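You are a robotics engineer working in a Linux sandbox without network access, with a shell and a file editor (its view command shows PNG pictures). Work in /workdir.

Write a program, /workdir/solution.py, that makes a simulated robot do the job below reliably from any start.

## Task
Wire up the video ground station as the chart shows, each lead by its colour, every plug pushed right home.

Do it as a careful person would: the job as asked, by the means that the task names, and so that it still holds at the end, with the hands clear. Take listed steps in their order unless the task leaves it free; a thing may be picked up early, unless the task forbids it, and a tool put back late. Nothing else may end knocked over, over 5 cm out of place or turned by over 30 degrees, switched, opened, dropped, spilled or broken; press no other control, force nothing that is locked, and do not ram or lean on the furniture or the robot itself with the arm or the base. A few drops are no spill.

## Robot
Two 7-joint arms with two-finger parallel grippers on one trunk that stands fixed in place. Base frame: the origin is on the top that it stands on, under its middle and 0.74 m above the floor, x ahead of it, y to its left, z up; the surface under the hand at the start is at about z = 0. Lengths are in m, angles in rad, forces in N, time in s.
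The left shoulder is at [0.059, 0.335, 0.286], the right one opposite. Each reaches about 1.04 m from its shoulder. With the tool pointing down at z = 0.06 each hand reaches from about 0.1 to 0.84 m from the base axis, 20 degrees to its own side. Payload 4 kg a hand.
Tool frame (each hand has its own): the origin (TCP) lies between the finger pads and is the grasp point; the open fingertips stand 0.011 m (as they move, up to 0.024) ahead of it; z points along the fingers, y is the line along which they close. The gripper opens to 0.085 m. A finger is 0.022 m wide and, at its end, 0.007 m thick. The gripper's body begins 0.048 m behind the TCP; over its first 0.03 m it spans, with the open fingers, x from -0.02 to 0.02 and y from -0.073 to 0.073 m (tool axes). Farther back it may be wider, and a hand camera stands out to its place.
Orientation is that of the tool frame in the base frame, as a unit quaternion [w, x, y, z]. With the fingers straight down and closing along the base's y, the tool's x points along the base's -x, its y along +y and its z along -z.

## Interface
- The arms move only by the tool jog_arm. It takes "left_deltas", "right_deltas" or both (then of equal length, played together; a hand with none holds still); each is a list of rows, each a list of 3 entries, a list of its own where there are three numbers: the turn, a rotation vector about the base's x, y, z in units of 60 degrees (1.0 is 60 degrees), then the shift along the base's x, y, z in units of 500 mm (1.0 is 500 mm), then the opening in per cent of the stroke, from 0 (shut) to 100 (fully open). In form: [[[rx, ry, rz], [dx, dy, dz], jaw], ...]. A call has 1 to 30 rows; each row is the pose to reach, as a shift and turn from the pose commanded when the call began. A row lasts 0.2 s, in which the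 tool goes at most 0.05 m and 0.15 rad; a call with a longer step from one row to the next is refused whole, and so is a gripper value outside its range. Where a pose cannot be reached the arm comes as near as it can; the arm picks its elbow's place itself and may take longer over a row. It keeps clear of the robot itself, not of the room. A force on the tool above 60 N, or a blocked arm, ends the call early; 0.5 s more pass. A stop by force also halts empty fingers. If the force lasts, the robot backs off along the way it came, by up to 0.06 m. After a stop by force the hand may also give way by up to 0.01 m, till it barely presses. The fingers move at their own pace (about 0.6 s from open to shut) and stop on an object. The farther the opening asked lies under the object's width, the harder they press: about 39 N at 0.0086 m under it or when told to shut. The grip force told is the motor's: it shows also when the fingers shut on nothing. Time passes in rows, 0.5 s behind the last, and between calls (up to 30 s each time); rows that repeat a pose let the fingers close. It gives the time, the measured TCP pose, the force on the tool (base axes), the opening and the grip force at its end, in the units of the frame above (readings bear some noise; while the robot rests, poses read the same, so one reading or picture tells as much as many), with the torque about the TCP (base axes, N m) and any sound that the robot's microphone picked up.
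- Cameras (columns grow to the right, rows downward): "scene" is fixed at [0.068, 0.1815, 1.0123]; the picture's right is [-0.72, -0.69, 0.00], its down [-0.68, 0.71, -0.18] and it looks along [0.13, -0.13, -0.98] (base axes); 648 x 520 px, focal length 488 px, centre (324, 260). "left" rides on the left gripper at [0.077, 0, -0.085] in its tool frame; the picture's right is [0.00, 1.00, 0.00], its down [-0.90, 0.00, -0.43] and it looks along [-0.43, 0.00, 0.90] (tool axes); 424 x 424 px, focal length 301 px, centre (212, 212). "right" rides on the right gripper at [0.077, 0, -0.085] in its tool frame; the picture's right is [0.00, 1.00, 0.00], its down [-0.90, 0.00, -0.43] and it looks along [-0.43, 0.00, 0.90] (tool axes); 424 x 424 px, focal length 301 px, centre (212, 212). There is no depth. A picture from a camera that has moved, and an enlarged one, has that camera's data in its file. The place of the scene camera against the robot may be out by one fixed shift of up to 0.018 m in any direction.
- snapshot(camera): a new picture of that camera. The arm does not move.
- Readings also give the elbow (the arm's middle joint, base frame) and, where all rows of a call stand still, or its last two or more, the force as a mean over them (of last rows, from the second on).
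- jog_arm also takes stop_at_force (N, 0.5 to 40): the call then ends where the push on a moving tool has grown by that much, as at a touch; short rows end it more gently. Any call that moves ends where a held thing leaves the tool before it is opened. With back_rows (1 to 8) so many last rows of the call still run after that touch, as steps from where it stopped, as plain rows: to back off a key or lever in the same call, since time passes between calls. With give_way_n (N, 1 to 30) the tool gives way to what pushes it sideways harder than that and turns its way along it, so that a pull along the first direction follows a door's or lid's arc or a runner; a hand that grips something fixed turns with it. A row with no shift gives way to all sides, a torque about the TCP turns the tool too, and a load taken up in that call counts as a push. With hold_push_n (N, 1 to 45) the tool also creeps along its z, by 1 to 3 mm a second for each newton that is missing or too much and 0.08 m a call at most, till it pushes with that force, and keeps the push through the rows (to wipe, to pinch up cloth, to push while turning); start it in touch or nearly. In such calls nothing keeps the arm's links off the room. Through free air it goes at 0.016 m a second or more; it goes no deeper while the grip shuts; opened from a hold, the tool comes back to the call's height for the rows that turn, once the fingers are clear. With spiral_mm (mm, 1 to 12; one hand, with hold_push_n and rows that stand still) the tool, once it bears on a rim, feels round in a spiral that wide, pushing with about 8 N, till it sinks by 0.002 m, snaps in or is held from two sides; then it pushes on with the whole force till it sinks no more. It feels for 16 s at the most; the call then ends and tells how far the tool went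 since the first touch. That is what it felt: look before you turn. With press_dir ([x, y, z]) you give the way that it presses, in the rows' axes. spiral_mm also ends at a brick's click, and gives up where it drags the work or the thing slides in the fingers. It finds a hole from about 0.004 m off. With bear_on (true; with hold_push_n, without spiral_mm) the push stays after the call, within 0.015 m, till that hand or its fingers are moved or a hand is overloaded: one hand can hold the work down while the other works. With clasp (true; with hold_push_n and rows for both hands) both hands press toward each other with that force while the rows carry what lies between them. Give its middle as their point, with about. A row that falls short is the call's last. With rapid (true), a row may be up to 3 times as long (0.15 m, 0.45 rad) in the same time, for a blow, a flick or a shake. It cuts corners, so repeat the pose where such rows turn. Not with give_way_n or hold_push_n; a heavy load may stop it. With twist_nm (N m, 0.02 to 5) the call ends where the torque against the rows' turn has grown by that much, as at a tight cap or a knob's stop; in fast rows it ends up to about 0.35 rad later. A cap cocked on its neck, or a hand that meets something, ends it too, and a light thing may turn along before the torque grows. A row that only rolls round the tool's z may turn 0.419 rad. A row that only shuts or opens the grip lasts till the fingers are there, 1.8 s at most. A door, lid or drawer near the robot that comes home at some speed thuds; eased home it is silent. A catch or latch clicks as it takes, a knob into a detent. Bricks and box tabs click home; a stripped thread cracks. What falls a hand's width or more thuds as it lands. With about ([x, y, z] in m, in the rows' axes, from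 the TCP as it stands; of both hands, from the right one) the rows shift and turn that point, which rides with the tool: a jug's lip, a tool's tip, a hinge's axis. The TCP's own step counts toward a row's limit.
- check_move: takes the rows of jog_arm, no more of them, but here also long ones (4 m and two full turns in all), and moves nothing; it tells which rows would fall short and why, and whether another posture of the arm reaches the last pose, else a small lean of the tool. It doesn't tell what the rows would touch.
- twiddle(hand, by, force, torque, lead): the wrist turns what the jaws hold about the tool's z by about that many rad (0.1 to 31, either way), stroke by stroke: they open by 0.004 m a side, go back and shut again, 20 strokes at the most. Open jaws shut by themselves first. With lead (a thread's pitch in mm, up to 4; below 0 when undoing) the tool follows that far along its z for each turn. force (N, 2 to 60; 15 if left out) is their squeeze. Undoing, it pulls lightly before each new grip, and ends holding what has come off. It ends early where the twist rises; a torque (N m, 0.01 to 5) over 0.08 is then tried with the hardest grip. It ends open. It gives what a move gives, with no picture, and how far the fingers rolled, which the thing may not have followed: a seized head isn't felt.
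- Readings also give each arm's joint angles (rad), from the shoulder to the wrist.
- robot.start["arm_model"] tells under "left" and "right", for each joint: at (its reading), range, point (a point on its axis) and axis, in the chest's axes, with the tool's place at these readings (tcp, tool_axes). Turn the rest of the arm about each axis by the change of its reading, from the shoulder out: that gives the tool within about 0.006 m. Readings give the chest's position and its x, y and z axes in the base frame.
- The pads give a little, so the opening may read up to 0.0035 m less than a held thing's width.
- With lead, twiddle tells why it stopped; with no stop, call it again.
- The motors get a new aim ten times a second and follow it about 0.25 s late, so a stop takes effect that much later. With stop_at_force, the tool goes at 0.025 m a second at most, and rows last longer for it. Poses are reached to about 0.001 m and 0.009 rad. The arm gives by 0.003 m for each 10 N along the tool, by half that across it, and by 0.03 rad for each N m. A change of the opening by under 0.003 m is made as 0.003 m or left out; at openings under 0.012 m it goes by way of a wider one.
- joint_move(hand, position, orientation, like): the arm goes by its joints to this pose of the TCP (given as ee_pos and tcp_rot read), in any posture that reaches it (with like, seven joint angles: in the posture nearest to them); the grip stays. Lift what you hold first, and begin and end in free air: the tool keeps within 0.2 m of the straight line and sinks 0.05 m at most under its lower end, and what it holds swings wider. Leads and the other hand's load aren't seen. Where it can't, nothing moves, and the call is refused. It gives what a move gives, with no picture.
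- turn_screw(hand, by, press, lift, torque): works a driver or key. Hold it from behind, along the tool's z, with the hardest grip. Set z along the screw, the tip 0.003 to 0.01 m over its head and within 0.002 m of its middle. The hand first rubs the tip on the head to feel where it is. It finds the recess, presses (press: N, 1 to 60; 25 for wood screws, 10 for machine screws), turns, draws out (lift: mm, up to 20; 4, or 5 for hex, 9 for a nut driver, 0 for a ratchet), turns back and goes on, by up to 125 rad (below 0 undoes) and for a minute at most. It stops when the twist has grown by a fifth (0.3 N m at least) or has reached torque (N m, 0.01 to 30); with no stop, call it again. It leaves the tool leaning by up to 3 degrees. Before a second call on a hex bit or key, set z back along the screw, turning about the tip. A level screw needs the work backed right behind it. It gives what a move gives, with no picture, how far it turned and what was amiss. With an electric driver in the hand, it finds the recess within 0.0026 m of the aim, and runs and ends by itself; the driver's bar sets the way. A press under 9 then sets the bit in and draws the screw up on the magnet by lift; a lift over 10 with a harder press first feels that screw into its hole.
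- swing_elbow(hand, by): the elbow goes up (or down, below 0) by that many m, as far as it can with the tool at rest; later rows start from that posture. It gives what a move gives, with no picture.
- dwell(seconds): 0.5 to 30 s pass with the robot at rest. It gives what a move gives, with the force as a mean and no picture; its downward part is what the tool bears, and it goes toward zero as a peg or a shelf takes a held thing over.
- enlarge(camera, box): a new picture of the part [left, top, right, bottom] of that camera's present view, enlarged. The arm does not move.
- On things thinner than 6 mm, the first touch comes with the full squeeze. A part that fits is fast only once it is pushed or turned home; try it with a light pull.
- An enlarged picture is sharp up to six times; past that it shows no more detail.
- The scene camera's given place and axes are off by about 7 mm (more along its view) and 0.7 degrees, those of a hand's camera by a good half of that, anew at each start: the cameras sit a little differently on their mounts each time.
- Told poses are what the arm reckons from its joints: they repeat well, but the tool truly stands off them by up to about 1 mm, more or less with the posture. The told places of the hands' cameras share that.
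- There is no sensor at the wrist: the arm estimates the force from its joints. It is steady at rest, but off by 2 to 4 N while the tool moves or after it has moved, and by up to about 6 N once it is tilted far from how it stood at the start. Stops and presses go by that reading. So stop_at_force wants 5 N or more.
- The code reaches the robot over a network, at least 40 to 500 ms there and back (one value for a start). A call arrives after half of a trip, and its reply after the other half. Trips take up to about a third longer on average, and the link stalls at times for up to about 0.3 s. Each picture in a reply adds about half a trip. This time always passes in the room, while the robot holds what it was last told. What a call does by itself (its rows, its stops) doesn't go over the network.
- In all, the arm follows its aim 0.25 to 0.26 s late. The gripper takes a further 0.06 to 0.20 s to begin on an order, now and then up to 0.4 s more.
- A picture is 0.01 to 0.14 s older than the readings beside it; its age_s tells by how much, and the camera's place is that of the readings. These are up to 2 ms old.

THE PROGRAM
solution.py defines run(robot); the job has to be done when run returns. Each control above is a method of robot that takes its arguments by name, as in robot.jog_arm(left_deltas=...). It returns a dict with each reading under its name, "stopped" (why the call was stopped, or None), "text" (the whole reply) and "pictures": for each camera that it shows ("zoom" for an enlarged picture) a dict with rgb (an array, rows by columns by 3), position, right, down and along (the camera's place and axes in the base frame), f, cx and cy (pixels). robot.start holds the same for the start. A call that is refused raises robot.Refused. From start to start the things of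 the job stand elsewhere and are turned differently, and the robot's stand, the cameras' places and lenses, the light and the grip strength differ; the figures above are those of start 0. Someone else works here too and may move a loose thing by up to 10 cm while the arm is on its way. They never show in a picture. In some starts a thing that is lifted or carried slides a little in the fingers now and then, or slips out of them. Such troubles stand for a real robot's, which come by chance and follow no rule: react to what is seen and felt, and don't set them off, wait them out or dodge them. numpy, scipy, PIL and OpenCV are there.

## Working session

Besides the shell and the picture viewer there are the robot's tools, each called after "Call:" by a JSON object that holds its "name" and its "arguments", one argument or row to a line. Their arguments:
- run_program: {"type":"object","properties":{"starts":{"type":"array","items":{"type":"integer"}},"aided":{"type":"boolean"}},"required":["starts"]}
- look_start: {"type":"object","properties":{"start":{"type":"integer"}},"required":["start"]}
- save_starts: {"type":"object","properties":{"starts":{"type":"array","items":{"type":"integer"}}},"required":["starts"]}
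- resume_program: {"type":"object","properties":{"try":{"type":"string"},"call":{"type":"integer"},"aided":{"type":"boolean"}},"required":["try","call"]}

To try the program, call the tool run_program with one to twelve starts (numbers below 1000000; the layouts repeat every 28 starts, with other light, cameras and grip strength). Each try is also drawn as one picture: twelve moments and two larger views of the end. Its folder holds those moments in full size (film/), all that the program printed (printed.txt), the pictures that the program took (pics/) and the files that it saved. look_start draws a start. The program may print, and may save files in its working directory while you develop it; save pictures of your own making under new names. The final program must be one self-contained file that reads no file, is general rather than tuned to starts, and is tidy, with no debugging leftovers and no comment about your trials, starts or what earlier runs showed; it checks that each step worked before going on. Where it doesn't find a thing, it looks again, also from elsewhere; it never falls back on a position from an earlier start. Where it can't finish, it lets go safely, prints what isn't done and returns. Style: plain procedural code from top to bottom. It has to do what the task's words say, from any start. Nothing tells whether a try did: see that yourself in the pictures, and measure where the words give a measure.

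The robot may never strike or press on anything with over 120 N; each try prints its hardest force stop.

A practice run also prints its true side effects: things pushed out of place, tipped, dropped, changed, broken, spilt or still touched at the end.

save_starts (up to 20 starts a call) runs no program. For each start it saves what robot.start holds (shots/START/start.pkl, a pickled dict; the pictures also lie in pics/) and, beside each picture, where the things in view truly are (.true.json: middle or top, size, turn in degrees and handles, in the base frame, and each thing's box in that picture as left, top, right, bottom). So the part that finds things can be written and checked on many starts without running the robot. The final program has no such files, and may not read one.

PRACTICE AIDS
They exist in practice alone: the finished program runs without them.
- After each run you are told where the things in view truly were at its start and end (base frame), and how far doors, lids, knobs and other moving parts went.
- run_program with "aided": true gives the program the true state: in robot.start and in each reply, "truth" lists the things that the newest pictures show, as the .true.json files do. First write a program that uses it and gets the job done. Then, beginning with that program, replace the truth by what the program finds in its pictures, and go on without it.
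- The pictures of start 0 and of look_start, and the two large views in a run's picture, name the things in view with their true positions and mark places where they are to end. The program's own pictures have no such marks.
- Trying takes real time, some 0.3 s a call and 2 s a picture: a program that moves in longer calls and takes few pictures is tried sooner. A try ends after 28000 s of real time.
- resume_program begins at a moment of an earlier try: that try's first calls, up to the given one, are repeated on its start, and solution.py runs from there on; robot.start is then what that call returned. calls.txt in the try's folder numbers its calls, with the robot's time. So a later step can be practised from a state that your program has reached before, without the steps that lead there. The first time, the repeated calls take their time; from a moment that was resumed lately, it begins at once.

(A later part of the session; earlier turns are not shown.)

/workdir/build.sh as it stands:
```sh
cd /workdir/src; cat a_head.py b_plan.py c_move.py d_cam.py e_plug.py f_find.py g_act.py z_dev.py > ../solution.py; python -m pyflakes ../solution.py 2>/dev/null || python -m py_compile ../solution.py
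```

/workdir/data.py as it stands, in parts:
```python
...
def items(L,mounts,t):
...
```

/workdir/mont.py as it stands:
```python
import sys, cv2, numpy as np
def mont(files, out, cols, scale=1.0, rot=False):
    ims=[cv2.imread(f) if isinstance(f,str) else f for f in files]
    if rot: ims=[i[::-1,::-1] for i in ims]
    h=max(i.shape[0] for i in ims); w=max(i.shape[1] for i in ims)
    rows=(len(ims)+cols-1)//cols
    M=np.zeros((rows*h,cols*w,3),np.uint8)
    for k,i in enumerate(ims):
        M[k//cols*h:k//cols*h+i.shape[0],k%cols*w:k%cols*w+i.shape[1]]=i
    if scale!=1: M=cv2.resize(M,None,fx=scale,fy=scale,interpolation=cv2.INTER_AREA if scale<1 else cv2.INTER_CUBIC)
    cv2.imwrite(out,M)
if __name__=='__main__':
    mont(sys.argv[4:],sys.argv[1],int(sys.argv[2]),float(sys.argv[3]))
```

Call:
{"name": "run_program", "arguments": {
  "starts": [505,506,508,509,510,511,512,515,517,518,520,521]
}}

```text
start 505: the program ran to its end; ended at 1135 s after 529 calls; force stops 0; side effects: none; picture: runs/029_start505/film.png
truly, at the start (base frame, m): white power lead middle [0.187, 0.328, 0.003]; white power plug middle [0.276, 0.36, 0.006], turned -86.0 degrees; white power plug middle [0.28, 0.311, 0.006], turned -86.0 degrees; green video lead middle [0.182, 0.18, 0.002]; green video plug middle [0.304, 0.199, 0.006], turned -93.0 degrees; green video plug middle [0.302, 0.149, 0.006], turned -93.0 degrees; orange power lead middle [0.311, 0.036, 0.002]; orange power plug middle [0.413, 0.021, 0.006], turned -112.0 degrees; orange power plug middle [0.394, -0.025, 0.006], turned -112.0 degrees; red power lead middle [0.216, -0.093, 0.002]; red power plug middle [0.336, -0.076, 0.006], turned -94.0 degrees; red power plug middle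 [0.333, -0.126, 0.006], turned -94.0 degrees; yellow video lead middle [0.191, -0.275, 0.003]; yellow video plug middle [0.281, -0.241, 0.006], turned -85.0 degrees; yellow video plug middle [0.286, -0.291, 0.006], turned -85.0 degrees; wiring chart middle [0.636, 0.06, 0.133], turned -90.0 degrees
truly, at the end (base frame, m): white power lead middle [0.341, 0.025, 0.023]; white power plug middle [0.426, 0.082, 0.048], turned -90.0 degrees; white power plug middle [0.426, -0.03, 0.048], turned -90.0 degrees; green video lead middle [0.314, -0.022, 0.018]; green video plug middle [0.429, 0.125, 0.048], turned -90.0 degrees; green video plug middle [0.428, -0.16, 0.048], turned -90.0 degrees; orange power lead middle [0.331, -0.137, 0.024]; orange power plug middle [0.426, -0.073, 0.048], turned -90.0 degrees; orange power plug middle [0.426, -0.205, 0.048], turned -90.0 degrees; red power lead middle [0.321, 0.178, 0.025]; red power plug middle [0.426, 0.013, 0.048], turned -90.0 degrees; red power plug middle [0.426, 0.282, 0.048], turned 90.0 degrees; yellow video lead middle [0.356, 0.205, 0.044]; yellow video plug middle [0.429, 0.168, 0.048], turned 78.0 degrees; yellow video plug middle [0.428, 0.238, 0.048], turned -89.0 degrees
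Setback: the fingers did not close on the plug alone
Setback: the fingers did not close on the plug alone

start 506: the program ran to its end; ended at 861 s after 431 calls; force stops 0; side effects: none; picture: runs/029_start506/film.png
truly, at the start (base frame, m): white power lead middle [0.29, 0.368, 0.003]; white power plug middle [0.377, 0.402, 0.006], turned -84.0 degrees; white power plug middle [0.382, 0.353, 0.006], turned -84.0 degrees; green video lead middle [0.186, 0.178, 0.004]; green video plug middle [0.308, 0.197, 0.006], turned -92.0 degrees; green video plug middle [0.307, 0.147, 0.006], turned -94.0 degrees; orange power lead middle [0.198, 0.089, 0.002]; orange power plug middle [0.301, 0.08, 0.006], turned -108.0 degrees; orange power plug middle [0.284, 0.033, 0.006], turned -108.0 degrees; red power lead middle [0.215, -0.132, 0.002]; red power plug middle [0.297, -0.042, 0.006], turned -54.0 degrees; red power plug middle [0.326, -0.083, 0.006], turned -54.0 degrees; yellow video lead middle [0.123, -0.219, 0.003]; yellow video plug middle [0.218, -0.235, 0.006], turned -115.0 degrees; wiring chart middle [0.588, 0.083, 0.133], turned -90.0 degrees; solder reel middle [0.625, -0.34, 0.013], turned -120.0 degrees
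truly, at the end (base frame, m): white power lead middle [0.291, 0.027, 0.023]; white power plug middle [0.376, 0.082, 0.048], turned -90.0 degrees; white power plug middle [0.376, -0.03, 0.047], turned -90.0 degrees; green video lead middle [0.264, -0.019, 0.018]; green video plug middle [0.378, 0.125, 0.048], turned -90.0 degrees; green video plug middle [0.378, -0.16, 0.048], turned -90.0 degrees; orange power lead middle [0.28, -0.141, 0.025]; orange power plug middle [0.376, -0.073, 0.048], turned -90.0 degrees; orange power plug middle [0.376, -0.205, 0.048], turned -91.0 degrees; red power lead middle [0.341, 0.142, 0.027]; red power plug middle [0.376, 0.282, 0.048], turned 119.0 degrees; red power plug middle [0.376, 0.013, 0.048], turned -90.0 degrees; yellow video lead middle [0.291, 0.21, 0.024]; yellow video plug middle [0.378, 0.238, 0.048], turned -90.0 degrees; yellow video plug middle [0.378, 0.168, 0.048], turned -90.0 degrees

start 508: the program ran to its end; ended at 751 s after 384 calls; force stops 0; side effects: none; picture: runs/029_start508/film.png
truly, at the start (base frame, m): white power lead middle [0.214, 0.332, 0.003]; white power plug middle [0.287, 0.392, 0.006], turned -66.0 degrees; white power plug middle [0.307, 0.346, 0.006], turned -66.0 degrees; green video lead middle [0.144, 0.142, 0.002]; green video plug middle [0.261, 0.182, 0.006], turned -83.0 degrees; green video plug middle [0.267, 0.132, 0.006], turned -83.0 degrees; orange power lead middle [0.223, -0.059, 0.004]; orange power plug middle [0.285, 0.019, 0.006], turned -55.0 degrees; orange power plug middle [0.315, -0.012, 0.006], turned -46.0 degrees; red power lead middle [0.24, -0.098, 0.002]; red power plug middle [0.356, -0.065, 0.006], turned -85.0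 degrees; red power plug middle [0.359, -0.114, 0.006], turned -86.0 degrees; yellow video lead middle [0.239, -0.157, 0.005]; yellow video plug middle [0.336, -0.165, 0.006], turned -108.0 degrees; yellow video plug middle [0.317, -0.211, 0.006], turned -110.0 degrees; wiring chart middle [0.586, 0.06, 0.133], turned -90.0 degrees
truly, at the end (base frame, m): white power lead middle [0.291, 0.024, 0.023]; white power plug middle [0.376, 0.082, 0.048], turned -90.0 degrees; white power plug middle [0.376, -0.03, 0.048], turned -90.0 degrees; green video lead middle [0.264, -0.019, 0.018]; green video plug middle [0.379, 0.125, 0.048], turned -90.0 degrees; green video plug middle [0.378, -0.16, 0.048], turned -90.0 degrees; orange power lead middle [0.281, -0.14, 0.024]; orange power plug middle [0.376, -0.073, 0.048], turned -90.0 degrees; orange power plug middle [0.376, -0.205, 0.048], turned -90.0 degrees; red power lead middle [0.263, 0.148, 0.017]; red power plug middle [0.376, 0.282, 0.048], turned -90.0 degrees; red power plug middle [0.376, 0.013, 0.048], turned -90.0 degrees; yellow video lead middle [0.296, 0.198, 0.032]; yellow video plug middle [0.379, 0.168, 0.048], turned 86.0 degrees; yellow video plug middle [0.379, 0.238, 0.048], turned -90.0 degrees

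start 509: the program ran to its end; ended at 792 s after 457 calls; force stops 0; side effects: none; picture: runs/029_start509/film.png
truly, at the start (base frame, m): white power lead middle [0.231, 0.252, 0.003]; white power plug middle [0.314, 0.304, 0.006], turned -74.0 degrees; white power plug middle [0.323, 0.25, 0.006], turned -72.0 degrees; green video lead middle [0.221, 0.146, 0.003]; green video plug middle [0.33, 0.201, 0.006], turned -75.0 degrees; green video plug middle [0.346, 0.153, 0.006], turned -75.0 degrees; orange power lead middle [0.208, 0.031, 0.004]; orange power plug middle [0.302, 0.071, 0.006], turned -82.0 degrees; orange power plug middle [0.312, 0.02, 0.006], turned -83.0 degrees; red power lead middle [0.17, -0.169, 0.002]; red power plug middle [0.284, -0.125, 0.006], turned -81.0 degrees; red power plug middle [0.291, -0.175, 0.006], turned -81.0 degrees; yellow video lead middle [0.251, -0.332, 0.003]; yellow video plug middle [0.34, -0.302, 0.006], turned -81.0 degrees; yellow video plug middle [0.348, -0.351, 0.006], turned -81.0 degrees; wiring chart middle [0.586, 0.06, 0.133], turned -90.0 degrees
truly, at the end (base frame, m): white power lead middle [0.292, 0.024, 0.022]; white power plug middle [0.376, 0.082, 0.048], turned -90.0 degrees; white power plug middle [0.376, -0.03, 0.047], turned -90.0 degrees; green video lead middle [0.262, -0.012, 0.018]; green video plug middle [0.378, 0.125, 0.048], turned -90.0 degrees; green video plug middle [0.378, -0.16, 0.048], turned -90.0 degrees; orange power lead middle [0.28, -0.139, 0.024]; orange power plug middle [0.376, -0.073, 0.048], turned -90.0 degrees; orange power plug middle [0.376, -0.205, 0.048], turned -90.0 degrees; red power lead middle [0.263, 0.143,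 0.017]; red power plug middle [0.376, 0.282, 0.048], turned -90.0 degrees; red power plug middle [0.376, 0.013, 0.048], turned -90.0 degrees; yellow video lead middle [0.29, 0.214, 0.024]; yellow video plug middle [0.379, 0.238, 0.048], turned -90.0 degrees; yellow video plug middle [0.378, 0.168, 0.048], turned -90.0 degrees

start 510: the program ran to its end; ended at 882 s after 384 calls; force stops 0; side effects: none; picture: runs/029_start510/film.png
truly, at the start (base frame, m): white power lead middle [0.22, 0.338, 0.003]; white power plug middle [0.298, 0.391, 0.006], turned -71.0 degrees; white power plug middle [0.314, 0.344, 0.006], turned -71.0 degrees; green video lead middle [0.181, 0.203, 0.002]; green video plug middle [0.3, 0.235, 0.006], turned -87.0 degrees; green video plug middle [0.303, 0.185, 0.006], turned -87.0 degrees; orange power lead middle [0.275, 0.122, 0.002]; orange power plug middle [0.381, 0.127, 0.006], turned -110.0 degrees; orange power plug middle [0.364, 0.08, 0.006], turned -110.0 degrees; red power lead middle [0.278, -0.073, 0.002]; red power plug middle [0.379, -0.006, 0.006], turned -68.0 degrees; red power plug middle [0.398, -0.053, 0.006], turned -68.0 degrees; yellow video lead middle [0.257, -0.281, 0.003]; yellow video plug middle [0.33, -0.225, 0.006], turned -57.0 degrees; yellow video plug middle [0.357, -0.267, 0.006], turned -57.0 degrees; wiring chart middle [0.636, 0.11, 0.133], turned -90.0 degrees
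truly, at the end (base frame, m): white power lead middle [0.341, 0.075, 0.023]; white power plug middle [0.426, 0.132, 0.048], turned -90.0 degrees; white power plug middle [0.426, 0.02, 0.048], turned -90.0 degrees; green video lead middle [0.314, 0.029, 0.018]; green video plug middle [0.429, 0.175, 0.048], turned -90.0 degrees; green video plug middle [0.428, -0.11, 0.048], turned -90.0 degrees; orange power lead middle [0.33, -0.097, 0.025]; orange power plug middle [0.426, -0.023, 0.048], turned -90.0 degrees; orange power plug middle [0.426, -0.155, 0.048], turned -90.0 degrees; red power lead middle [0.312, 0.196, 0.017]; red power plug middle [0.426, 0.332, 0.048], turned -90.0 degrees; red power plug middle [0.426, 0.063, 0.048], turned -90.0 degrees; yellow video lead middle [0.34, 0.265, 0.024]; yellow video plug middle [0.429, 0.288, 0.048], turned -90.0 degrees; yellow video plug middle [0.429, 0.218, 0.048], turned -90.0 degrees

start 511: the program ran to its end; ended at 861 s after 396 calls; force stops 0; side effects: none; picture: runs/029_start511/film.png
truly, at the start (base frame, m): white power lead middle [0.177, 0.355, 0.003]; white power plug middle [0.267, 0.385, 0.006], turned -87.0 degrees; white power plug middle [0.269, 0.335, 0.006], turned -87.0 degrees; green video lead middle [0.192, 0.164, 0.002]; green video plug middle [0.315, 0.151, 0.006], turned -108.0 degrees; green video plug middle [0.3, 0.104, 0.006], turned -108.0 degrees; orange power lead middle [0.186, 0.007, 0.004]; orange power plug middle [0.296, 0.034, 0.006], turned -87.0 degrees; orange power plug middle [0.277, -0.024, 0.006], turned -90.0 degrees; red power lead middle [0.172, -0.111, 0.002]; red power plug middle [0.278, -0.061, 0.006], turned -80.0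 degrees; red power plug middle [0.297, -0.107, 0.006], turned -77.0 degrees; yellow video lead middle [0.235, -0.26, 0.003]; yellow video plug middle [0.327, -0.233, 0.006], turned -89.0 degrees; yellow video plug middle [0.328, -0.283, 0.006], turned -89.0 degrees; wiring chart middle [0.585, 0.09, 0.133], turned -90.0 degrees
truly, at the end (base frame, m): white power lead middle [0.291, 0.026, 0.023]; white power plug middle [0.376, 0.082, 0.048], turned -90.0 degrees; white power plug middle [0.376, -0.03, 0.048], turned -90.0 degrees; green video lead middle [0.264, -0.02, 0.018]; green video plug middle [0.378, 0.125, 0.048], turned -90.0 degrees; green video plug middle [0.378, -0.16, 0.048], turned -90.0 degrees; orange power lead middle [0.281, -0.14, 0.024]; orange power plug middle [0.376, -0.073, 0.048], turned -90.0 degrees; orange power plug middle [0.376, -0.205, 0.048], turned -90.0 degrees; red power lead middle [0.263, 0.146, 0.017]; red power plug middle [0.376, 0.282, 0.048], turned -90.0 degrees; red power plug middle [0.376, 0.013, 0.048], turned -90.0 degrees; yellow video lead middle [0.315, 0.176, 0.043]; yellow video plug middle [0.378, 0.168, 0.048], turned -90.0 degrees; yellow video plug middle [0.379, 0.238, 0.048], turned -90.0 degrees

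start 512: the program ran to its end; ended at 880 s after 405 calls; force stops 0; side effects: none; picture: runs/029_start512/film.png
truly, at the start (base frame, m): white power lead middle [0.262, 0.317, 0.003]; white power plug middle [0.329, 0.383, 0.006], turned -61.0 degrees; white power plug middle [0.354, 0.34, 0.006], turned -61.0 degrees; green video lead middle [0.223, 0.153, 0.002]; green video plug middle [0.337, 0.201, 0.006], turned -79.0 degrees; green video plug middle [0.347, 0.152, 0.006], turned -79.0 degrees; orange power lead middle [0.249, 0.021, 0.002]; orange power plug middle [0.349, 0.042, 0.006], turned -92.0 degrees; orange power plug middle [0.347, -0.008, 0.006], turned -92.0 degrees; red power lead middle [0.239, -0.163, 0.002]; red power plug middle [0.329, -0.082, 0.006], turned -60.0 degrees; red power plug middle [0.354, -0.125, 0.006], turned -60.0 degrees; yellow video lead middle [0.225, -0.242, 0.004]; yellow video plug middle [0.316, -0.21, 0.006], turned -85.0 degrees; yellow video plug middle [0.32, -0.26, 0.006], turned -86.0 degrees; wiring chart middle [0.636, 0.11, 0.133], turned -90.0 degrees
truly, at the end (base frame, m): white power lead middle [0.341, 0.074, 0.023]; white power plug middle [0.426, 0.132, 0.048], turned -90.0 degrees; white power plug middle [0.426, 0.02, 0.048], turned -90.0 degrees; green video lead middle [0.314, 0.028, 0.018]; green video plug middle [0.428, 0.175, 0.048], turned -90.0 degrees; green video plug middle [0.428, -0.11, 0.048], turned -90.0 degrees; orange power lead middle [0.331, -0.088, 0.024]; orange power plug middle [0.426, -0.023, 0.048], turned -90.0 degrees; orange power plug middle [0.426, -0.155, 0.048], turned -90.0 degrees; red power lead middle [0.352, 0.221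, 0.031]; red power plug middle [0.426, 0.063, 0.048], turned -90.0 degrees; red power plug middle [0.426, 0.332, 0.048], turned -90.0 degrees; yellow video lead middle [0.339, 0.252, 0.025]; yellow video plug middle [0.428, 0.288, 0.048], turned -90.0 degrees; yellow video plug middle [0.428, 0.218, 0.048], turned -90.0 degrees

start 515: the program ran to its end; ended at 774 s after 403 calls; force stops 0; side effects: none; picture: runs/029_start515/film.png
truly, at the start (base frame, m): white power lead middle [0.32, 0.232, 0.003]; white power plug middle [0.376, 0.308, 0.006], turned -52.0 degrees; white power plug middle [0.407, 0.268, 0.006], turned -52.0 degrees; green video lead middle [0.255, 0.12, 0.003]; green video plug middle [0.356, 0.194, 0.006], turned -64.0 degrees; green video plug middle [0.375, 0.147, 0.006], turned -68.0 degrees; orange power lead middle [0.308, 0.002, 0.003]; orange power plug middle [0.403, 0.033, 0.006], turned -89.0 degrees; orange power plug middle [0.411, -0.018, 0.006], turned -88.0 degrees; red power lead middle [0.278, -0.131, 0.002]; red power plug middle [0.397, -0.159, 0.006], turned -113.0 degrees; red power plug middle [0.375, -0.203, 0.006], turned -115.0 degrees; yellow video lead middle [0.317, -0.244, 0.003]; yellow video plug middle [0.407, -0.278, 0.006], turned -126.0 degrees; yellow video plug middle [0.377, -0.319, 0.006], turned -126.0 degrees; wiring chart middle [0.636, 0.06, 0.133], turned -90.0 degrees
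truly, at the end (base frame, m): white power lead middle [0.342, 0.023, 0.023]; white power plug middle [0.426, 0.082, 0.048], turned -90.0 degrees; white power plug middle [0.426, -0.03, 0.048], turned -90.0 degrees; green video lead middle [0.326, -0.026, 0.019]; green video plug middle [0.428, 0.125, 0.048], turned -90.0 degrees; green video plug middle [0.428, -0.16, 0.048], turned -90.0 degrees; orange power lead middle [0.332, -0.151, 0.02]; orange power plug middle [0.426, -0.073, 0.048], turned -90.0 degrees; orange power plug middle [0.426, -0.205, 0.048], turned -90.0 degrees; red power lead middle [0.313, 0.149, 0.017]; red power plug middle [0.426, 0.282, 0.048], turned -90.0 degrees; red power plug middle [0.426, 0.013, 0.048], turned -90.0 degrees; yellow video lead middle [0.355, 0.196, 0.027]; yellow video plug middle [0.428, 0.168, 0.048], turned -90.0 degrees; yellow video plug middle [0.428, 0.238, 0.048], turned -90.0 degrees

start 517: the program ran to its end; ended at 881 s after 434 calls; force stops 1, the hardest at 90 N; side effects: none; picture: runs/029_start517/film.png
truly, at the start (base frame, m): white power lead middle [0.177, 0.396, 0.003]; white power plug middle [0.271, 0.402, 0.006], turned -102.0 degrees; white power plug middle [0.261, 0.353, 0.006], turned -102.0 degrees; green video lead middle [0.231, 0.218, 0.002]; green video plug middle [0.354, 0.22, 0.006], turned -101.0 degrees; green video plug middle [0.345, 0.171, 0.006], turned -101.0 degrees; orange power lead middle [0.224, 0.002, 0.002]; orange power plug middle [0.321, 0.034, 0.006], turned -89.0 degrees; orange power plug middle [0.325, -0.016, 0.006], turned -85.0 degrees; red power lead middle [0.197, -0.03, 0.004]; red power plug middle [0.308, -0.071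, 0.006], turned -109.0 degrees; red power plug middle [0.287, -0.113, 0.006], turned -116.0 degrees; yellow video lead middle [0.105, -0.15, 0.003]; yellow video plug middle [0.199, -0.127, 0.006], turned -92.0 degrees; yellow video plug middle [0.198, -0.177, 0.006], turned -92.0 degrees; wiring chart middle [0.585, -0.015, 0.133], turned -90.0 degrees
truly, at the end (base frame, m): white power lead middle [0.29, 0.025, 0.024]; white power plug middle [0.376, 0.082, 0.048], turned -90.0 degrees; white power plug middle [0.376, -0.03, 0.048], turned -90.0 degrees; green video lead middle [0.264, -0.012, 0.018]; green video plug middle [0.378, 0.125, 0.048], turned -90.0 degrees; green video plug middle [0.378, -0.16, 0.048], turned -90.0 degrees; orange power lead middle [0.281, -0.139, 0.024]; orange power plug middle [0.376, -0.073, 0.048], turned -90.0 degrees; orange power plug middle [0.376, -0.205, 0.048], turned -90.0 degrees; red power lead middle [0.265, 0.143, 0.032]; red power plug middle [0.376, 0.282, 0.048], turned 90.0 degrees; red power plug middle [0.376, 0.013, 0.048], turned -90.0 degrees; yellow video lead middle [0.315, 0.183, 0.046]; yellow video plug middle [0.378, 0.168, 0.048], turned 106.0 degrees; yellow video plug middle [0.378, 0.238, 0.048], turned -90.0 degrees
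Setback: the fingers did not close on the plug alone

start 518: the program ran to its end; ended at 951 s after 421 calls; force stops 0; side effects: none; picture: runs/029_start518/film.png
truly, at the start (base frame, m): white power lead middle [0.304, 0.418, 0.003]; white power plug middle [0.397, 0.403, 0.006], turned -114.0 degrees; white power plug middle [0.376, 0.358, 0.006], turned -114.0 degrees; green video lead middle [0.202, 0.199, 0.002]; green video plug middle [0.315, 0.249, 0.006], turned -78.0 degrees; green video plug middle [0.325, 0.2, 0.006], turned -78.0 degrees; orange power lead middle [0.301, 0.2, 0.005]; orange power plug middle [0.409, 0.195, 0.006], turned -111.0 degrees; orange power plug middle [0.391, 0.148, 0.006], turned -111.0 degrees; red power lead middle [0.285, -0.059, 0.002]; red power plug middle [0.373, 0.025, 0.006], turned -58.0 degrees; red power plug middle [0.399, -0.018, 0.006], turned -58.0 degrees; yellow video lead middle [0.277, -0.214, 0.003]; yellow video plug middle [0.341, -0.143, 0.006], turned -57.0 degrees; yellow video plug middle [0.368, -0.184, 0.006], turned -57.0 degrees; wiring chart middle [0.636, 0.16, 0.133], turned -90.0 degrees
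truly, at the end (base frame, m): white power lead middle [0.341, 0.125, 0.024]; white power plug middle [0.426, 0.182, 0.048], turned -90.0 degrees; white power plug middle [0.426, 0.07, 0.048], turned -90.0 degrees; green video lead middle [0.312, 0.086, 0.019]; green video plug middle [0.429, 0.225, 0.048], turned -90.0 degrees; green video plug middle [0.428, -0.06, 0.048], turned -90.0 degrees; orange power lead middle [0.327, -0.037, 0.027]; orange power plug middle [0.426, 0.027, 0.048], turned -90.0 degrees; orange power plug middle [0.426, -0.105, 0.048], turned -90.0 degrees; red power lead middle [0.315, 0.266, 0.023]; red power plug middle [0.426, 0.113, 0.048], turned -90.0 degrees; red power plug middle [0.426, 0.382, 0.048], turned 90.0 degrees; yellow video lead middle [0.345, 0.297, 0.035]; yellow video plug middle [0.428, 0.268, 0.048], turned -46.0 degrees; yellow video plug middle [0.429, 0.338, 0.048], turned -90.0 degrees

start 520: the program ran to its end; ended at 760 s after 392 calls; force stops 0; side effects: none; picture: runs/029_start520/film.png
truly, at the start (base frame, m): white power lead middle [0.271, 0.368, 0.003]; white power plug middle [0.362, 0.346, 0.006], turned -119.0 degrees; white power plug middle [0.338, 0.302, 0.006], turned -119.0 degrees; green video lead middle [0.25, 0.167, 0.003]; green video plug middle [0.36, 0.227, 0.006], turned -76.0 degrees; green video plug middle [0.373, 0.178, 0.006], turned -76.0 degrees; orange power lead middle [0.271, 0.081, 0.004]; orange power plug middle [0.381, 0.098, 0.006], turned -91.0 degrees; orange power plug middle [0.361, 0.048, 0.006], turned -91.0 degrees; red power lead middle [0.279, -0.04, 0.002]; red power plug middle [0.395, -0.079, 0.006], turned -119.0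 degrees; red power plug middle [0.368, -0.121, 0.006], turned -121.0 degrees; yellow video lead middle [0.255, -0.279, 0.003]; yellow video plug middle [0.334, -0.224, 0.006], turned -70.0 degrees; yellow video plug middle [0.351, -0.271, 0.006], turned -70.0 degrees; wiring chart middle [0.637, 0.052, 0.133], turned -91.0 degrees
truly, at the end (base frame, m): white power lead middle [0.341, 0.025, 0.023]; white power plug middle [0.426, 0.082, 0.048], turned -90.0 degrees; white power plug middle [0.426, -0.03, 0.048], turned -90.0 degrees; green video lead middle [0.327, -0.024, 0.02]; green video plug middle [0.428, 0.125, 0.048], turned -90.0 degrees; green video plug middle [0.428, -0.16, 0.048], turned -90.0 degrees; orange power lead middle [0.332, -0.15, 0.02]; orange power plug middle [0.426, -0.073, 0.048], turned -90.0 degrees; orange power plug middle [0.426, -0.205, 0.048], turned -90.0 degrees; red power lead middle [0.313, 0.151, 0.017]; red power plug middle [0.426, 0.282, 0.048], turned -90.0 degrees; red power plug middle [0.426, 0.013, 0.048], turned -90.0 degrees; yellow video lead middle [0.355, 0.192, 0.028]; yellow video plug middle [0.429, 0.168, 0.048], turned -90.0 degrees; yellow video plug middle [0.429, 0.238, 0.048], turned -90.0 degrees

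start 521: the program ran to its end; ended at 896 s after 461 calls; force stops 0; side effects: none; picture: runs/029_start521/film.png
truly, at the start (base frame, m): white power lead middle [0.273, 0.395, 0.003]; white power plug middle [0.366, 0.379, 0.006], turned -116.0 degrees; white power plug middle [0.345, 0.334, 0.006], turned -116.0 degrees; green video lead middle [0.216, 0.173, 0.003]; green video plug middle [0.323, 0.235, 0.006], turned -72.0 degrees; green video plug middle [0.339, 0.188, 0.006], turned -72.0 degrees; orange power lead middle [0.196, 0.071, 0.003]; orange power plug middle [0.297, 0.091, 0.006], turned -93.0 degrees; orange power plug middle [0.295, 0.041, 0.006], turned -93.0 degrees; red power lead middle [0.175, -0.09, 0.002]; red power plug middle [0.296, -0.101, 0.006], turned -107.0 degrees; red power plug middle [0.281, -0.149, 0.006], turned -107.0 degrees; yellow video lead middle [0.196, -0.31, 0.003]; yellow video plug middle [0.281, -0.265, 0.006], turned -77.0 degrees; yellow video plug middle [0.292, -0.313, 0.006], turned -77.0 degrees; wiring chart middle [0.586, 0.055, 0.133], turned -91.0 degrees
truly, at the end (base frame, m): white power lead middle [0.291, 0.026, 0.023]; white power plug middle [0.376, 0.082, 0.048], turned -90.0 degrees; white power plug middle [0.376, -0.03, 0.048], turned -90.0 degrees; green video lead middle [0.277, -0.029, 0.019]; green video plug middle [0.378, 0.125, 0.048], turned -90.0 degrees; green video plug middle [0.378, -0.16, 0.048], turned -90.0 degrees; orange power lead middle [0.283, -0.154, 0.021]; orange power plug middle [0.376, -0.073, 0.048], turned -90.0 degrees; orange power plug middle [0.376, -0.205, 0.048], turned -90.0 degrees; red power lead middle [0.275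, 0.144, 0.031]; red power plug middle [0.376, 0.282, 0.048], turned 90.0 degrees; red power plug middle [0.376, 0.013, 0.048], turned -90.0 degrees; yellow video lead middle [0.286, 0.215, 0.043]; yellow video plug middle [0.378, 0.238, 0.048], turned -90.0 degrees; yellow video plug middle [0.378, 0.168, 0.048], turned -90.0 degrees
```

```bash
cd /workdir && ls runs/029_start517; cat runs/029_start517/printed.txt; grep -v -E '^[0-9]+ [0-9.]+ s [a-z_]+$' runs/029_start517/calls.txt | head; ls runs/029_start517/pics | grep png | wc -l; ls runs/029_start517/film
```

```text
calls.txt
film
film.png
pics
printed.txt
solution.py
Setback: the fingers did not close on the plug alone
123
00_0s.png
01_42s.png
02_72s.png
03_112s.png
04_144s.png
05_205s.png
06_258s.png
07_366s.png
08_471s.png
09_674s.png
10_789s.png
11_881s.png
```

View /workdir/runs/029_start517/film.png

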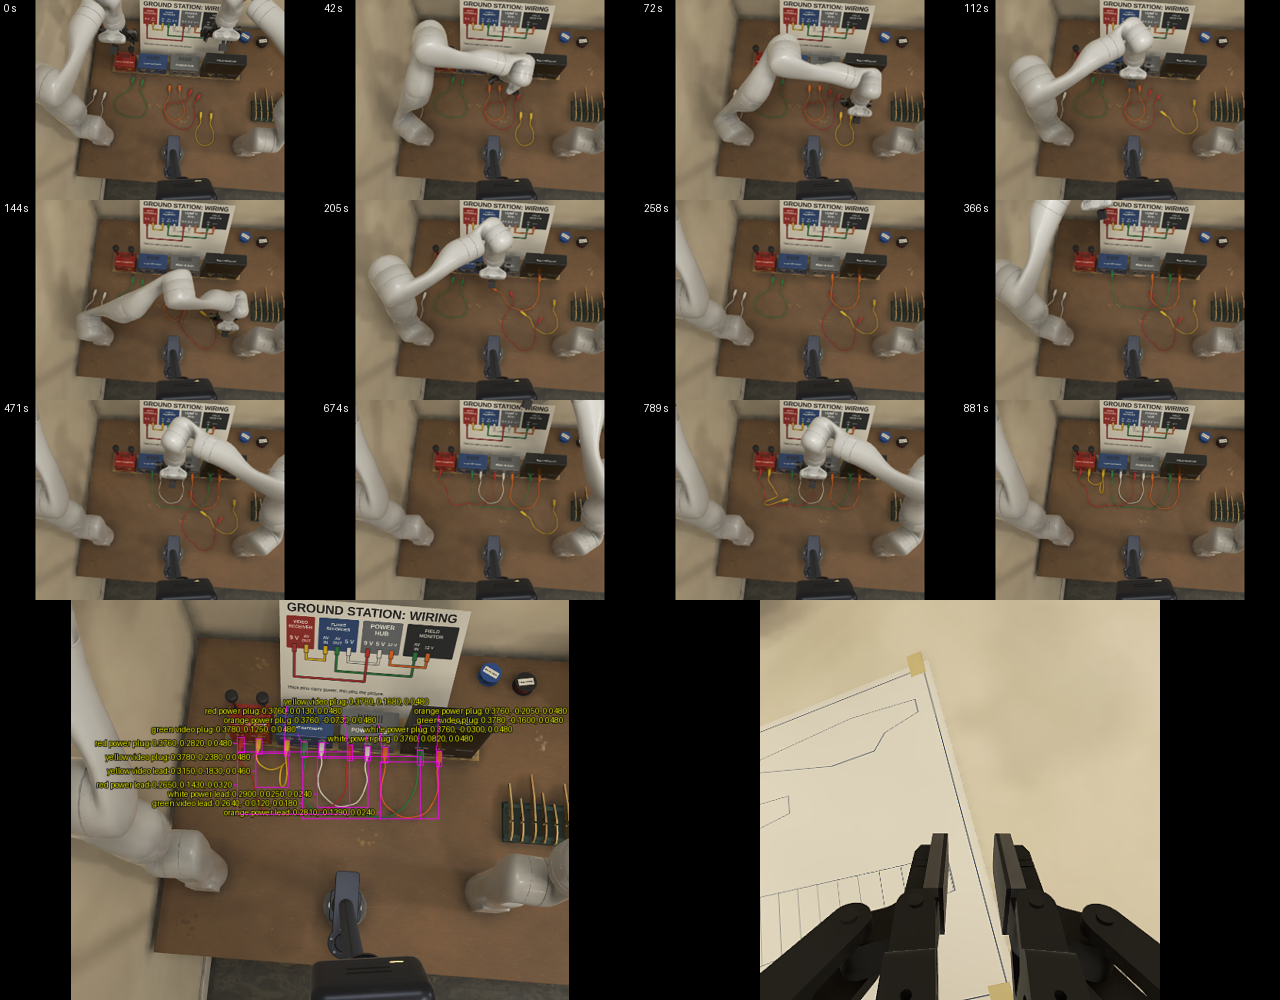

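```bash
cd /workdir && cp solution.py final_029.py && bash build.sh && awk '{printf "%s", ($4=="jog_arm"?"j":$4=="joint_move"?"M":$4=="enlarge"?"e":$4=="snapshot"?"s":"d"); if (NR%100==0) print ""}' runs/029_start517/calls.txt; head -2 runs/029_start517/calls.txt
```

```text
jMMMsMsMsMsMsMMMMsMsMsMsMsMsMejejeMjejjjjjjjdjjjMsMsMMsMMsMsMejejeMjejjjjjdjjjMsMsMMsMMsMejejeMjejjj
jejjjjjjjjMsMejejeMjejjjjjejjjjjjjjMsMejejeMMMMjejjjjjjejjjjjjjMsMejejeMMMjejjjjejjjjjjjMsMMsMejejeM
sMMMMjejjjjjjdjjejjjjjjMsMejejeMjejjjjejjjjjjjjMsMsMMsMejejeMMsMMMMjejjjjjjdjjejjjjjjjjMsMejejeMMjej
jjjjejjjjjjjMMsMsMMsMejejeMMsMMMMjejjjjjjjdjejjjjjjjMsMejejeMMjejjjjjjjMsMejejeMjejjjjjjejjjjjjMeeeM
eeeeMeeeMjjjjjjjjjjMeeeMeeeeMeeeMM1 1.2 s jog_arm
2 3.5 s joint_move
```

Call:
{"name": "run_program", "arguments": {
  "starts": [517],
  "aided": true
}}

```text
start 517: the program ran to its end; ended at 910 s after 442 calls; force stops 0; side effects: none; picture: runs/030_start517/film.png
truly, at the start (base frame, m): white power lead middle [0.177, 0.396, 0.003]; white power plug middle [0.271, 0.402, 0.006], turned -102.0 degrees; white power plug middle [0.261, 0.353, 0.006], turned -102.0 degrees; green video lead middle [0.231, 0.218, 0.002]; green video plug middle [0.354, 0.22, 0.006], turned -101.0 degrees; green video plug middle [0.345, 0.171, 0.006], turned -101.0 degrees; orange power lead middle [0.224, 0.002, 0.002]; orange power plug middle [0.321, 0.034, 0.006], turned -89.0 degrees; orange power plug middle [0.325, -0.016, 0.006], turned -85.0 degrees; red power lead middle [0.197, -0.03, 0.004]; red power plug middle [0.308, -0.071, 0.006], turned -109.0 degrees; red power plug middle [0.287, -0.113, 0.006], turned -116.0 degrees; yellow video lead middle [0.105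, -0.15, 0.003]; yellow video plug middle [0.199, -0.127, 0.006], turned -92.0 degrees; yellow video plug middle [0.198, -0.177, 0.006], turned -92.0 degrees; wiring chart middle [0.585, -0.015, 0.133], turned -90.0 degrees
truly, at the end (base frame, m): white power lead middle [0.29, 0.025, 0.025]; white power plug middle [0.376, 0.082, 0.048], turned -90.0 degrees; white power plug middle [0.376, -0.03, 0.049], turned -90.0 degrees; green video lead middle [0.263, -0.008, 0.019]; green video plug middle [0.379, 0.125, 0.048], turned -90.0 degrees; green video plug middle [0.378, -0.16, 0.048], turned -90.0 degrees; orange power lead middle [0.28, -0.139, 0.023]; orange power plug middle [0.376, -0.073, 0.048], turned -90.0 degrees; orange power plug middle [0.376, -0.205, 0.048], turned -90.0 degrees; red power lead middle [0.3, 0.173, 0.031]; red power plug middle [0.376, 0.282, 0.048], turned 90.0 degrees; red power plug middle [0.376, 0.013, 0.048], turned -90.0 degrees; yellow video lead middle [0.308, 0.182, 0.043]; yellow video plug middle [0.379, 0.168, 0.048], turned -90.0 degrees; yellow video plug middle [0.379, 0.238, 0.048], turned -90.0 degrees
real time 976 calls 442 troubles 0
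```

```bash
cd /workdir && sed -n '352,373p;409,420p' runs/029_start517/calls.txt | paste -sd' ' ; ls runs/029_start517/pics | grep png | tail -42 | paste -sd' '; cat > solution.py <<'E'
def run(robot):
    print({k: v for k, v in robot.start.items() if k in ('stopped', 'heard', 'right_ee_pos', 'right_wrist_force', 'right_width', 'left_ee_pos', 'left_wrist_force', 'left_width', 'right_tcp_rot')})
E
```

```text
352 752.8 s jog_arm 353 755.6 s joint_move 354 755.8 s snapshot 355 758.8 s joint_move 356 759.0 s enlarge 357 760.7 s jog_arm 358 760.9 s enlarge 359 762.5 s jog_arm 360 762.6 s enlarge 361 767.4 s joint_move 362 773.2 s joint_move 363 774.3 s jog_arm 364 774.5 s enlarge 365 775.9 s jog_arm 366 776.8 s jog_arm 367 777.7 s jog_arm 368 779.2 s jog_arm 369 780.5 s jog_arm 370 782.7 s jog_arm 371 784.8 s jog_arm 372 789.2 s joint_move 373 789.4 s snapshot 409 846.0 s joint_move 410 848.0 s jog_arm 411 849.2 s jog_arm 412 850.2 s jog_arm 413 851.8 s jog_arm 414 853.1 s jog_arm 415 855.8 s jog_arm 416 857.0 s jog_arm 417 859.1 s jog_arm 418 860.4 s jog_arm 419 861.7 s jog_arm 420 865.1 s joint_move
343_zoom.png 349_zoom.png 360_right.png 362_right.png 365_right.png 367_zoom.png 369_zoom.png 371_zoom.png 374_right.png 381_zoom.png 392_zoom.png 402_left.png 404_zoom.png 406_zoom.png 408_zoom.png 412_zoom.png 422_right.png 424_zoom.png 426_zoom.png 428_zoom.png 431_zoom.png 438_zoom.png 447_zoom.png 448_zoom.png 449_zoom.png 451_zoom.png 452_zoom.png 453_zoom.png 454_zoom.png 456_zoom.png 457_zoom.png 458_zoom.png 471_zoom.png 472_zoom.png 473_zoom.png 475_zoom.png 476_zoom.png 477_zoom.png 478_zoom.png 480_zoom.png 481_zoom.png 483_zoom.png
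```

Call:
{"name": "resume_program", "arguments": {
  "try": "029_start517",
  "call": 369
}}

```text
start 517: the program ran to its end; ended at 781 s after 0 calls; force stops 1, the hardest at 90 N; side effects: gs yellow lead is still touched; picture: runs/031_start517/film.png
truly, at the start (base frame, m): white power lead middle [0.177, 0.396, 0.003]; white power plug middle [0.271, 0.402, 0.006], turned -102.0 degrees; white power plug middle [0.261, 0.353, 0.006], turned -102.0 degrees; green video lead middle [0.231, 0.218, 0.002]; green video plug middle [0.354, 0.22, 0.006], turned -101.0 degrees; green video plug middle [0.345, 0.171, 0.006], turned -101.0 degrees; orange power lead middle [0.224, 0.002, 0.002]; orange power plug middle [0.321, 0.034, 0.006], turned -89.0 degrees; orange power plug middle [0.325, -0.016, 0.006], turned -85.0 degrees; red power lead middle [0.197, -0.03, 0.004]; red power plug middle [0.308, -0.071, 0.006], turned -109.0 degrees; red power plug middle [0.287, -0.113, 0.006], turned -116.0 degrees; yellow video lead middle [0.105, -0.15, 0.003]; yellow video plug middle [0.199, -0.127, 0.006], turned -92.0 degrees; yellow video plug middle [0.198, -0.177, 0.006], turned -92.0 degrees; wiring chart middle [0.585, -0.015, 0.133], turned -90.0 degrees
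truly, at the end (base frame, m): white power lead middle [0.29, 0.025, 0.024]; white power plug middle [0.376, 0.082, 0.048], turned -90.0 degrees; white power plug middle [0.376, -0.03, 0.048], turned -90.0 degrees; green video lead middle [0.264, -0.012, 0.018]; green video plug middle [0.378, 0.125, 0.048], turned -90.0 degrees; green video plug middle [0.378, -0.16, 0.048], turned -90.0 degrees; orange power lead middle [0.281, -0.139, 0.024]; orange power plug middle [0.376, -0.073, 0.048], turned -90.0 degrees; orange power plug middle [0.376, -0.205, 0.048], turned -90.0 degrees; red power lead middle [0.267, 0.147, 0.026]; red power plug middle [0.376, 0.282, 0.048], turned 90.0 degrees; yellow video lead middle [0.263, 0.209, 0.021]; yellow video plug middle [0.271, 0.146, 0.007], turned 119.0 degrees; yellow video plug middle [0.378, 0.236, 0.047], turned -84.0 degrees; wiring chart middle [0.585, -0.015, 0.133], turned -90.0 degrees
{'stopped': 'stopped in row 1 (right hand): the force on the tool passed its limit at 90 N (the readings are from after the stop); the commanded pose is now the measured one', 'left_ee_pos': [0.4683, 0.3284, 0.7596], 'left_wrist_force': [1.9, -1.8, -0.3], 'left_width': 0.0216, 'right_ee_pos': [0.2583, 0.1896, 0.0274], 'right_tcp_rot': [0.092, 0.284, 0.954, -0.033], 'right_wrist_force': [4.0, 2.2, -1.2], 'right_width': 0.0021}
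```

```bash
cd /workdir && python - <<'E'
import cv2
from mont import mont
ims=[]
for n in ('422_right','424_zoom','426_zoom','431_zoom'):
    pass
import glob
names=['402_left','406_zoom','412_zoom','422_right','426_zoom','431_zoom','447_zoom','448_zoom','449_zoom','472_zoom']
for n in names:
    im=cv2.imread(f'runs/029_start517/pics/{n}.png')[::-1,::-1].copy(); cv2.putText(im,n,(4,18),0,0.6,(255,255,255),1); ims.append(im)
mont(ims,'/workdir/v/a.png',5,0.7)
E
```

```text
(no output)
```

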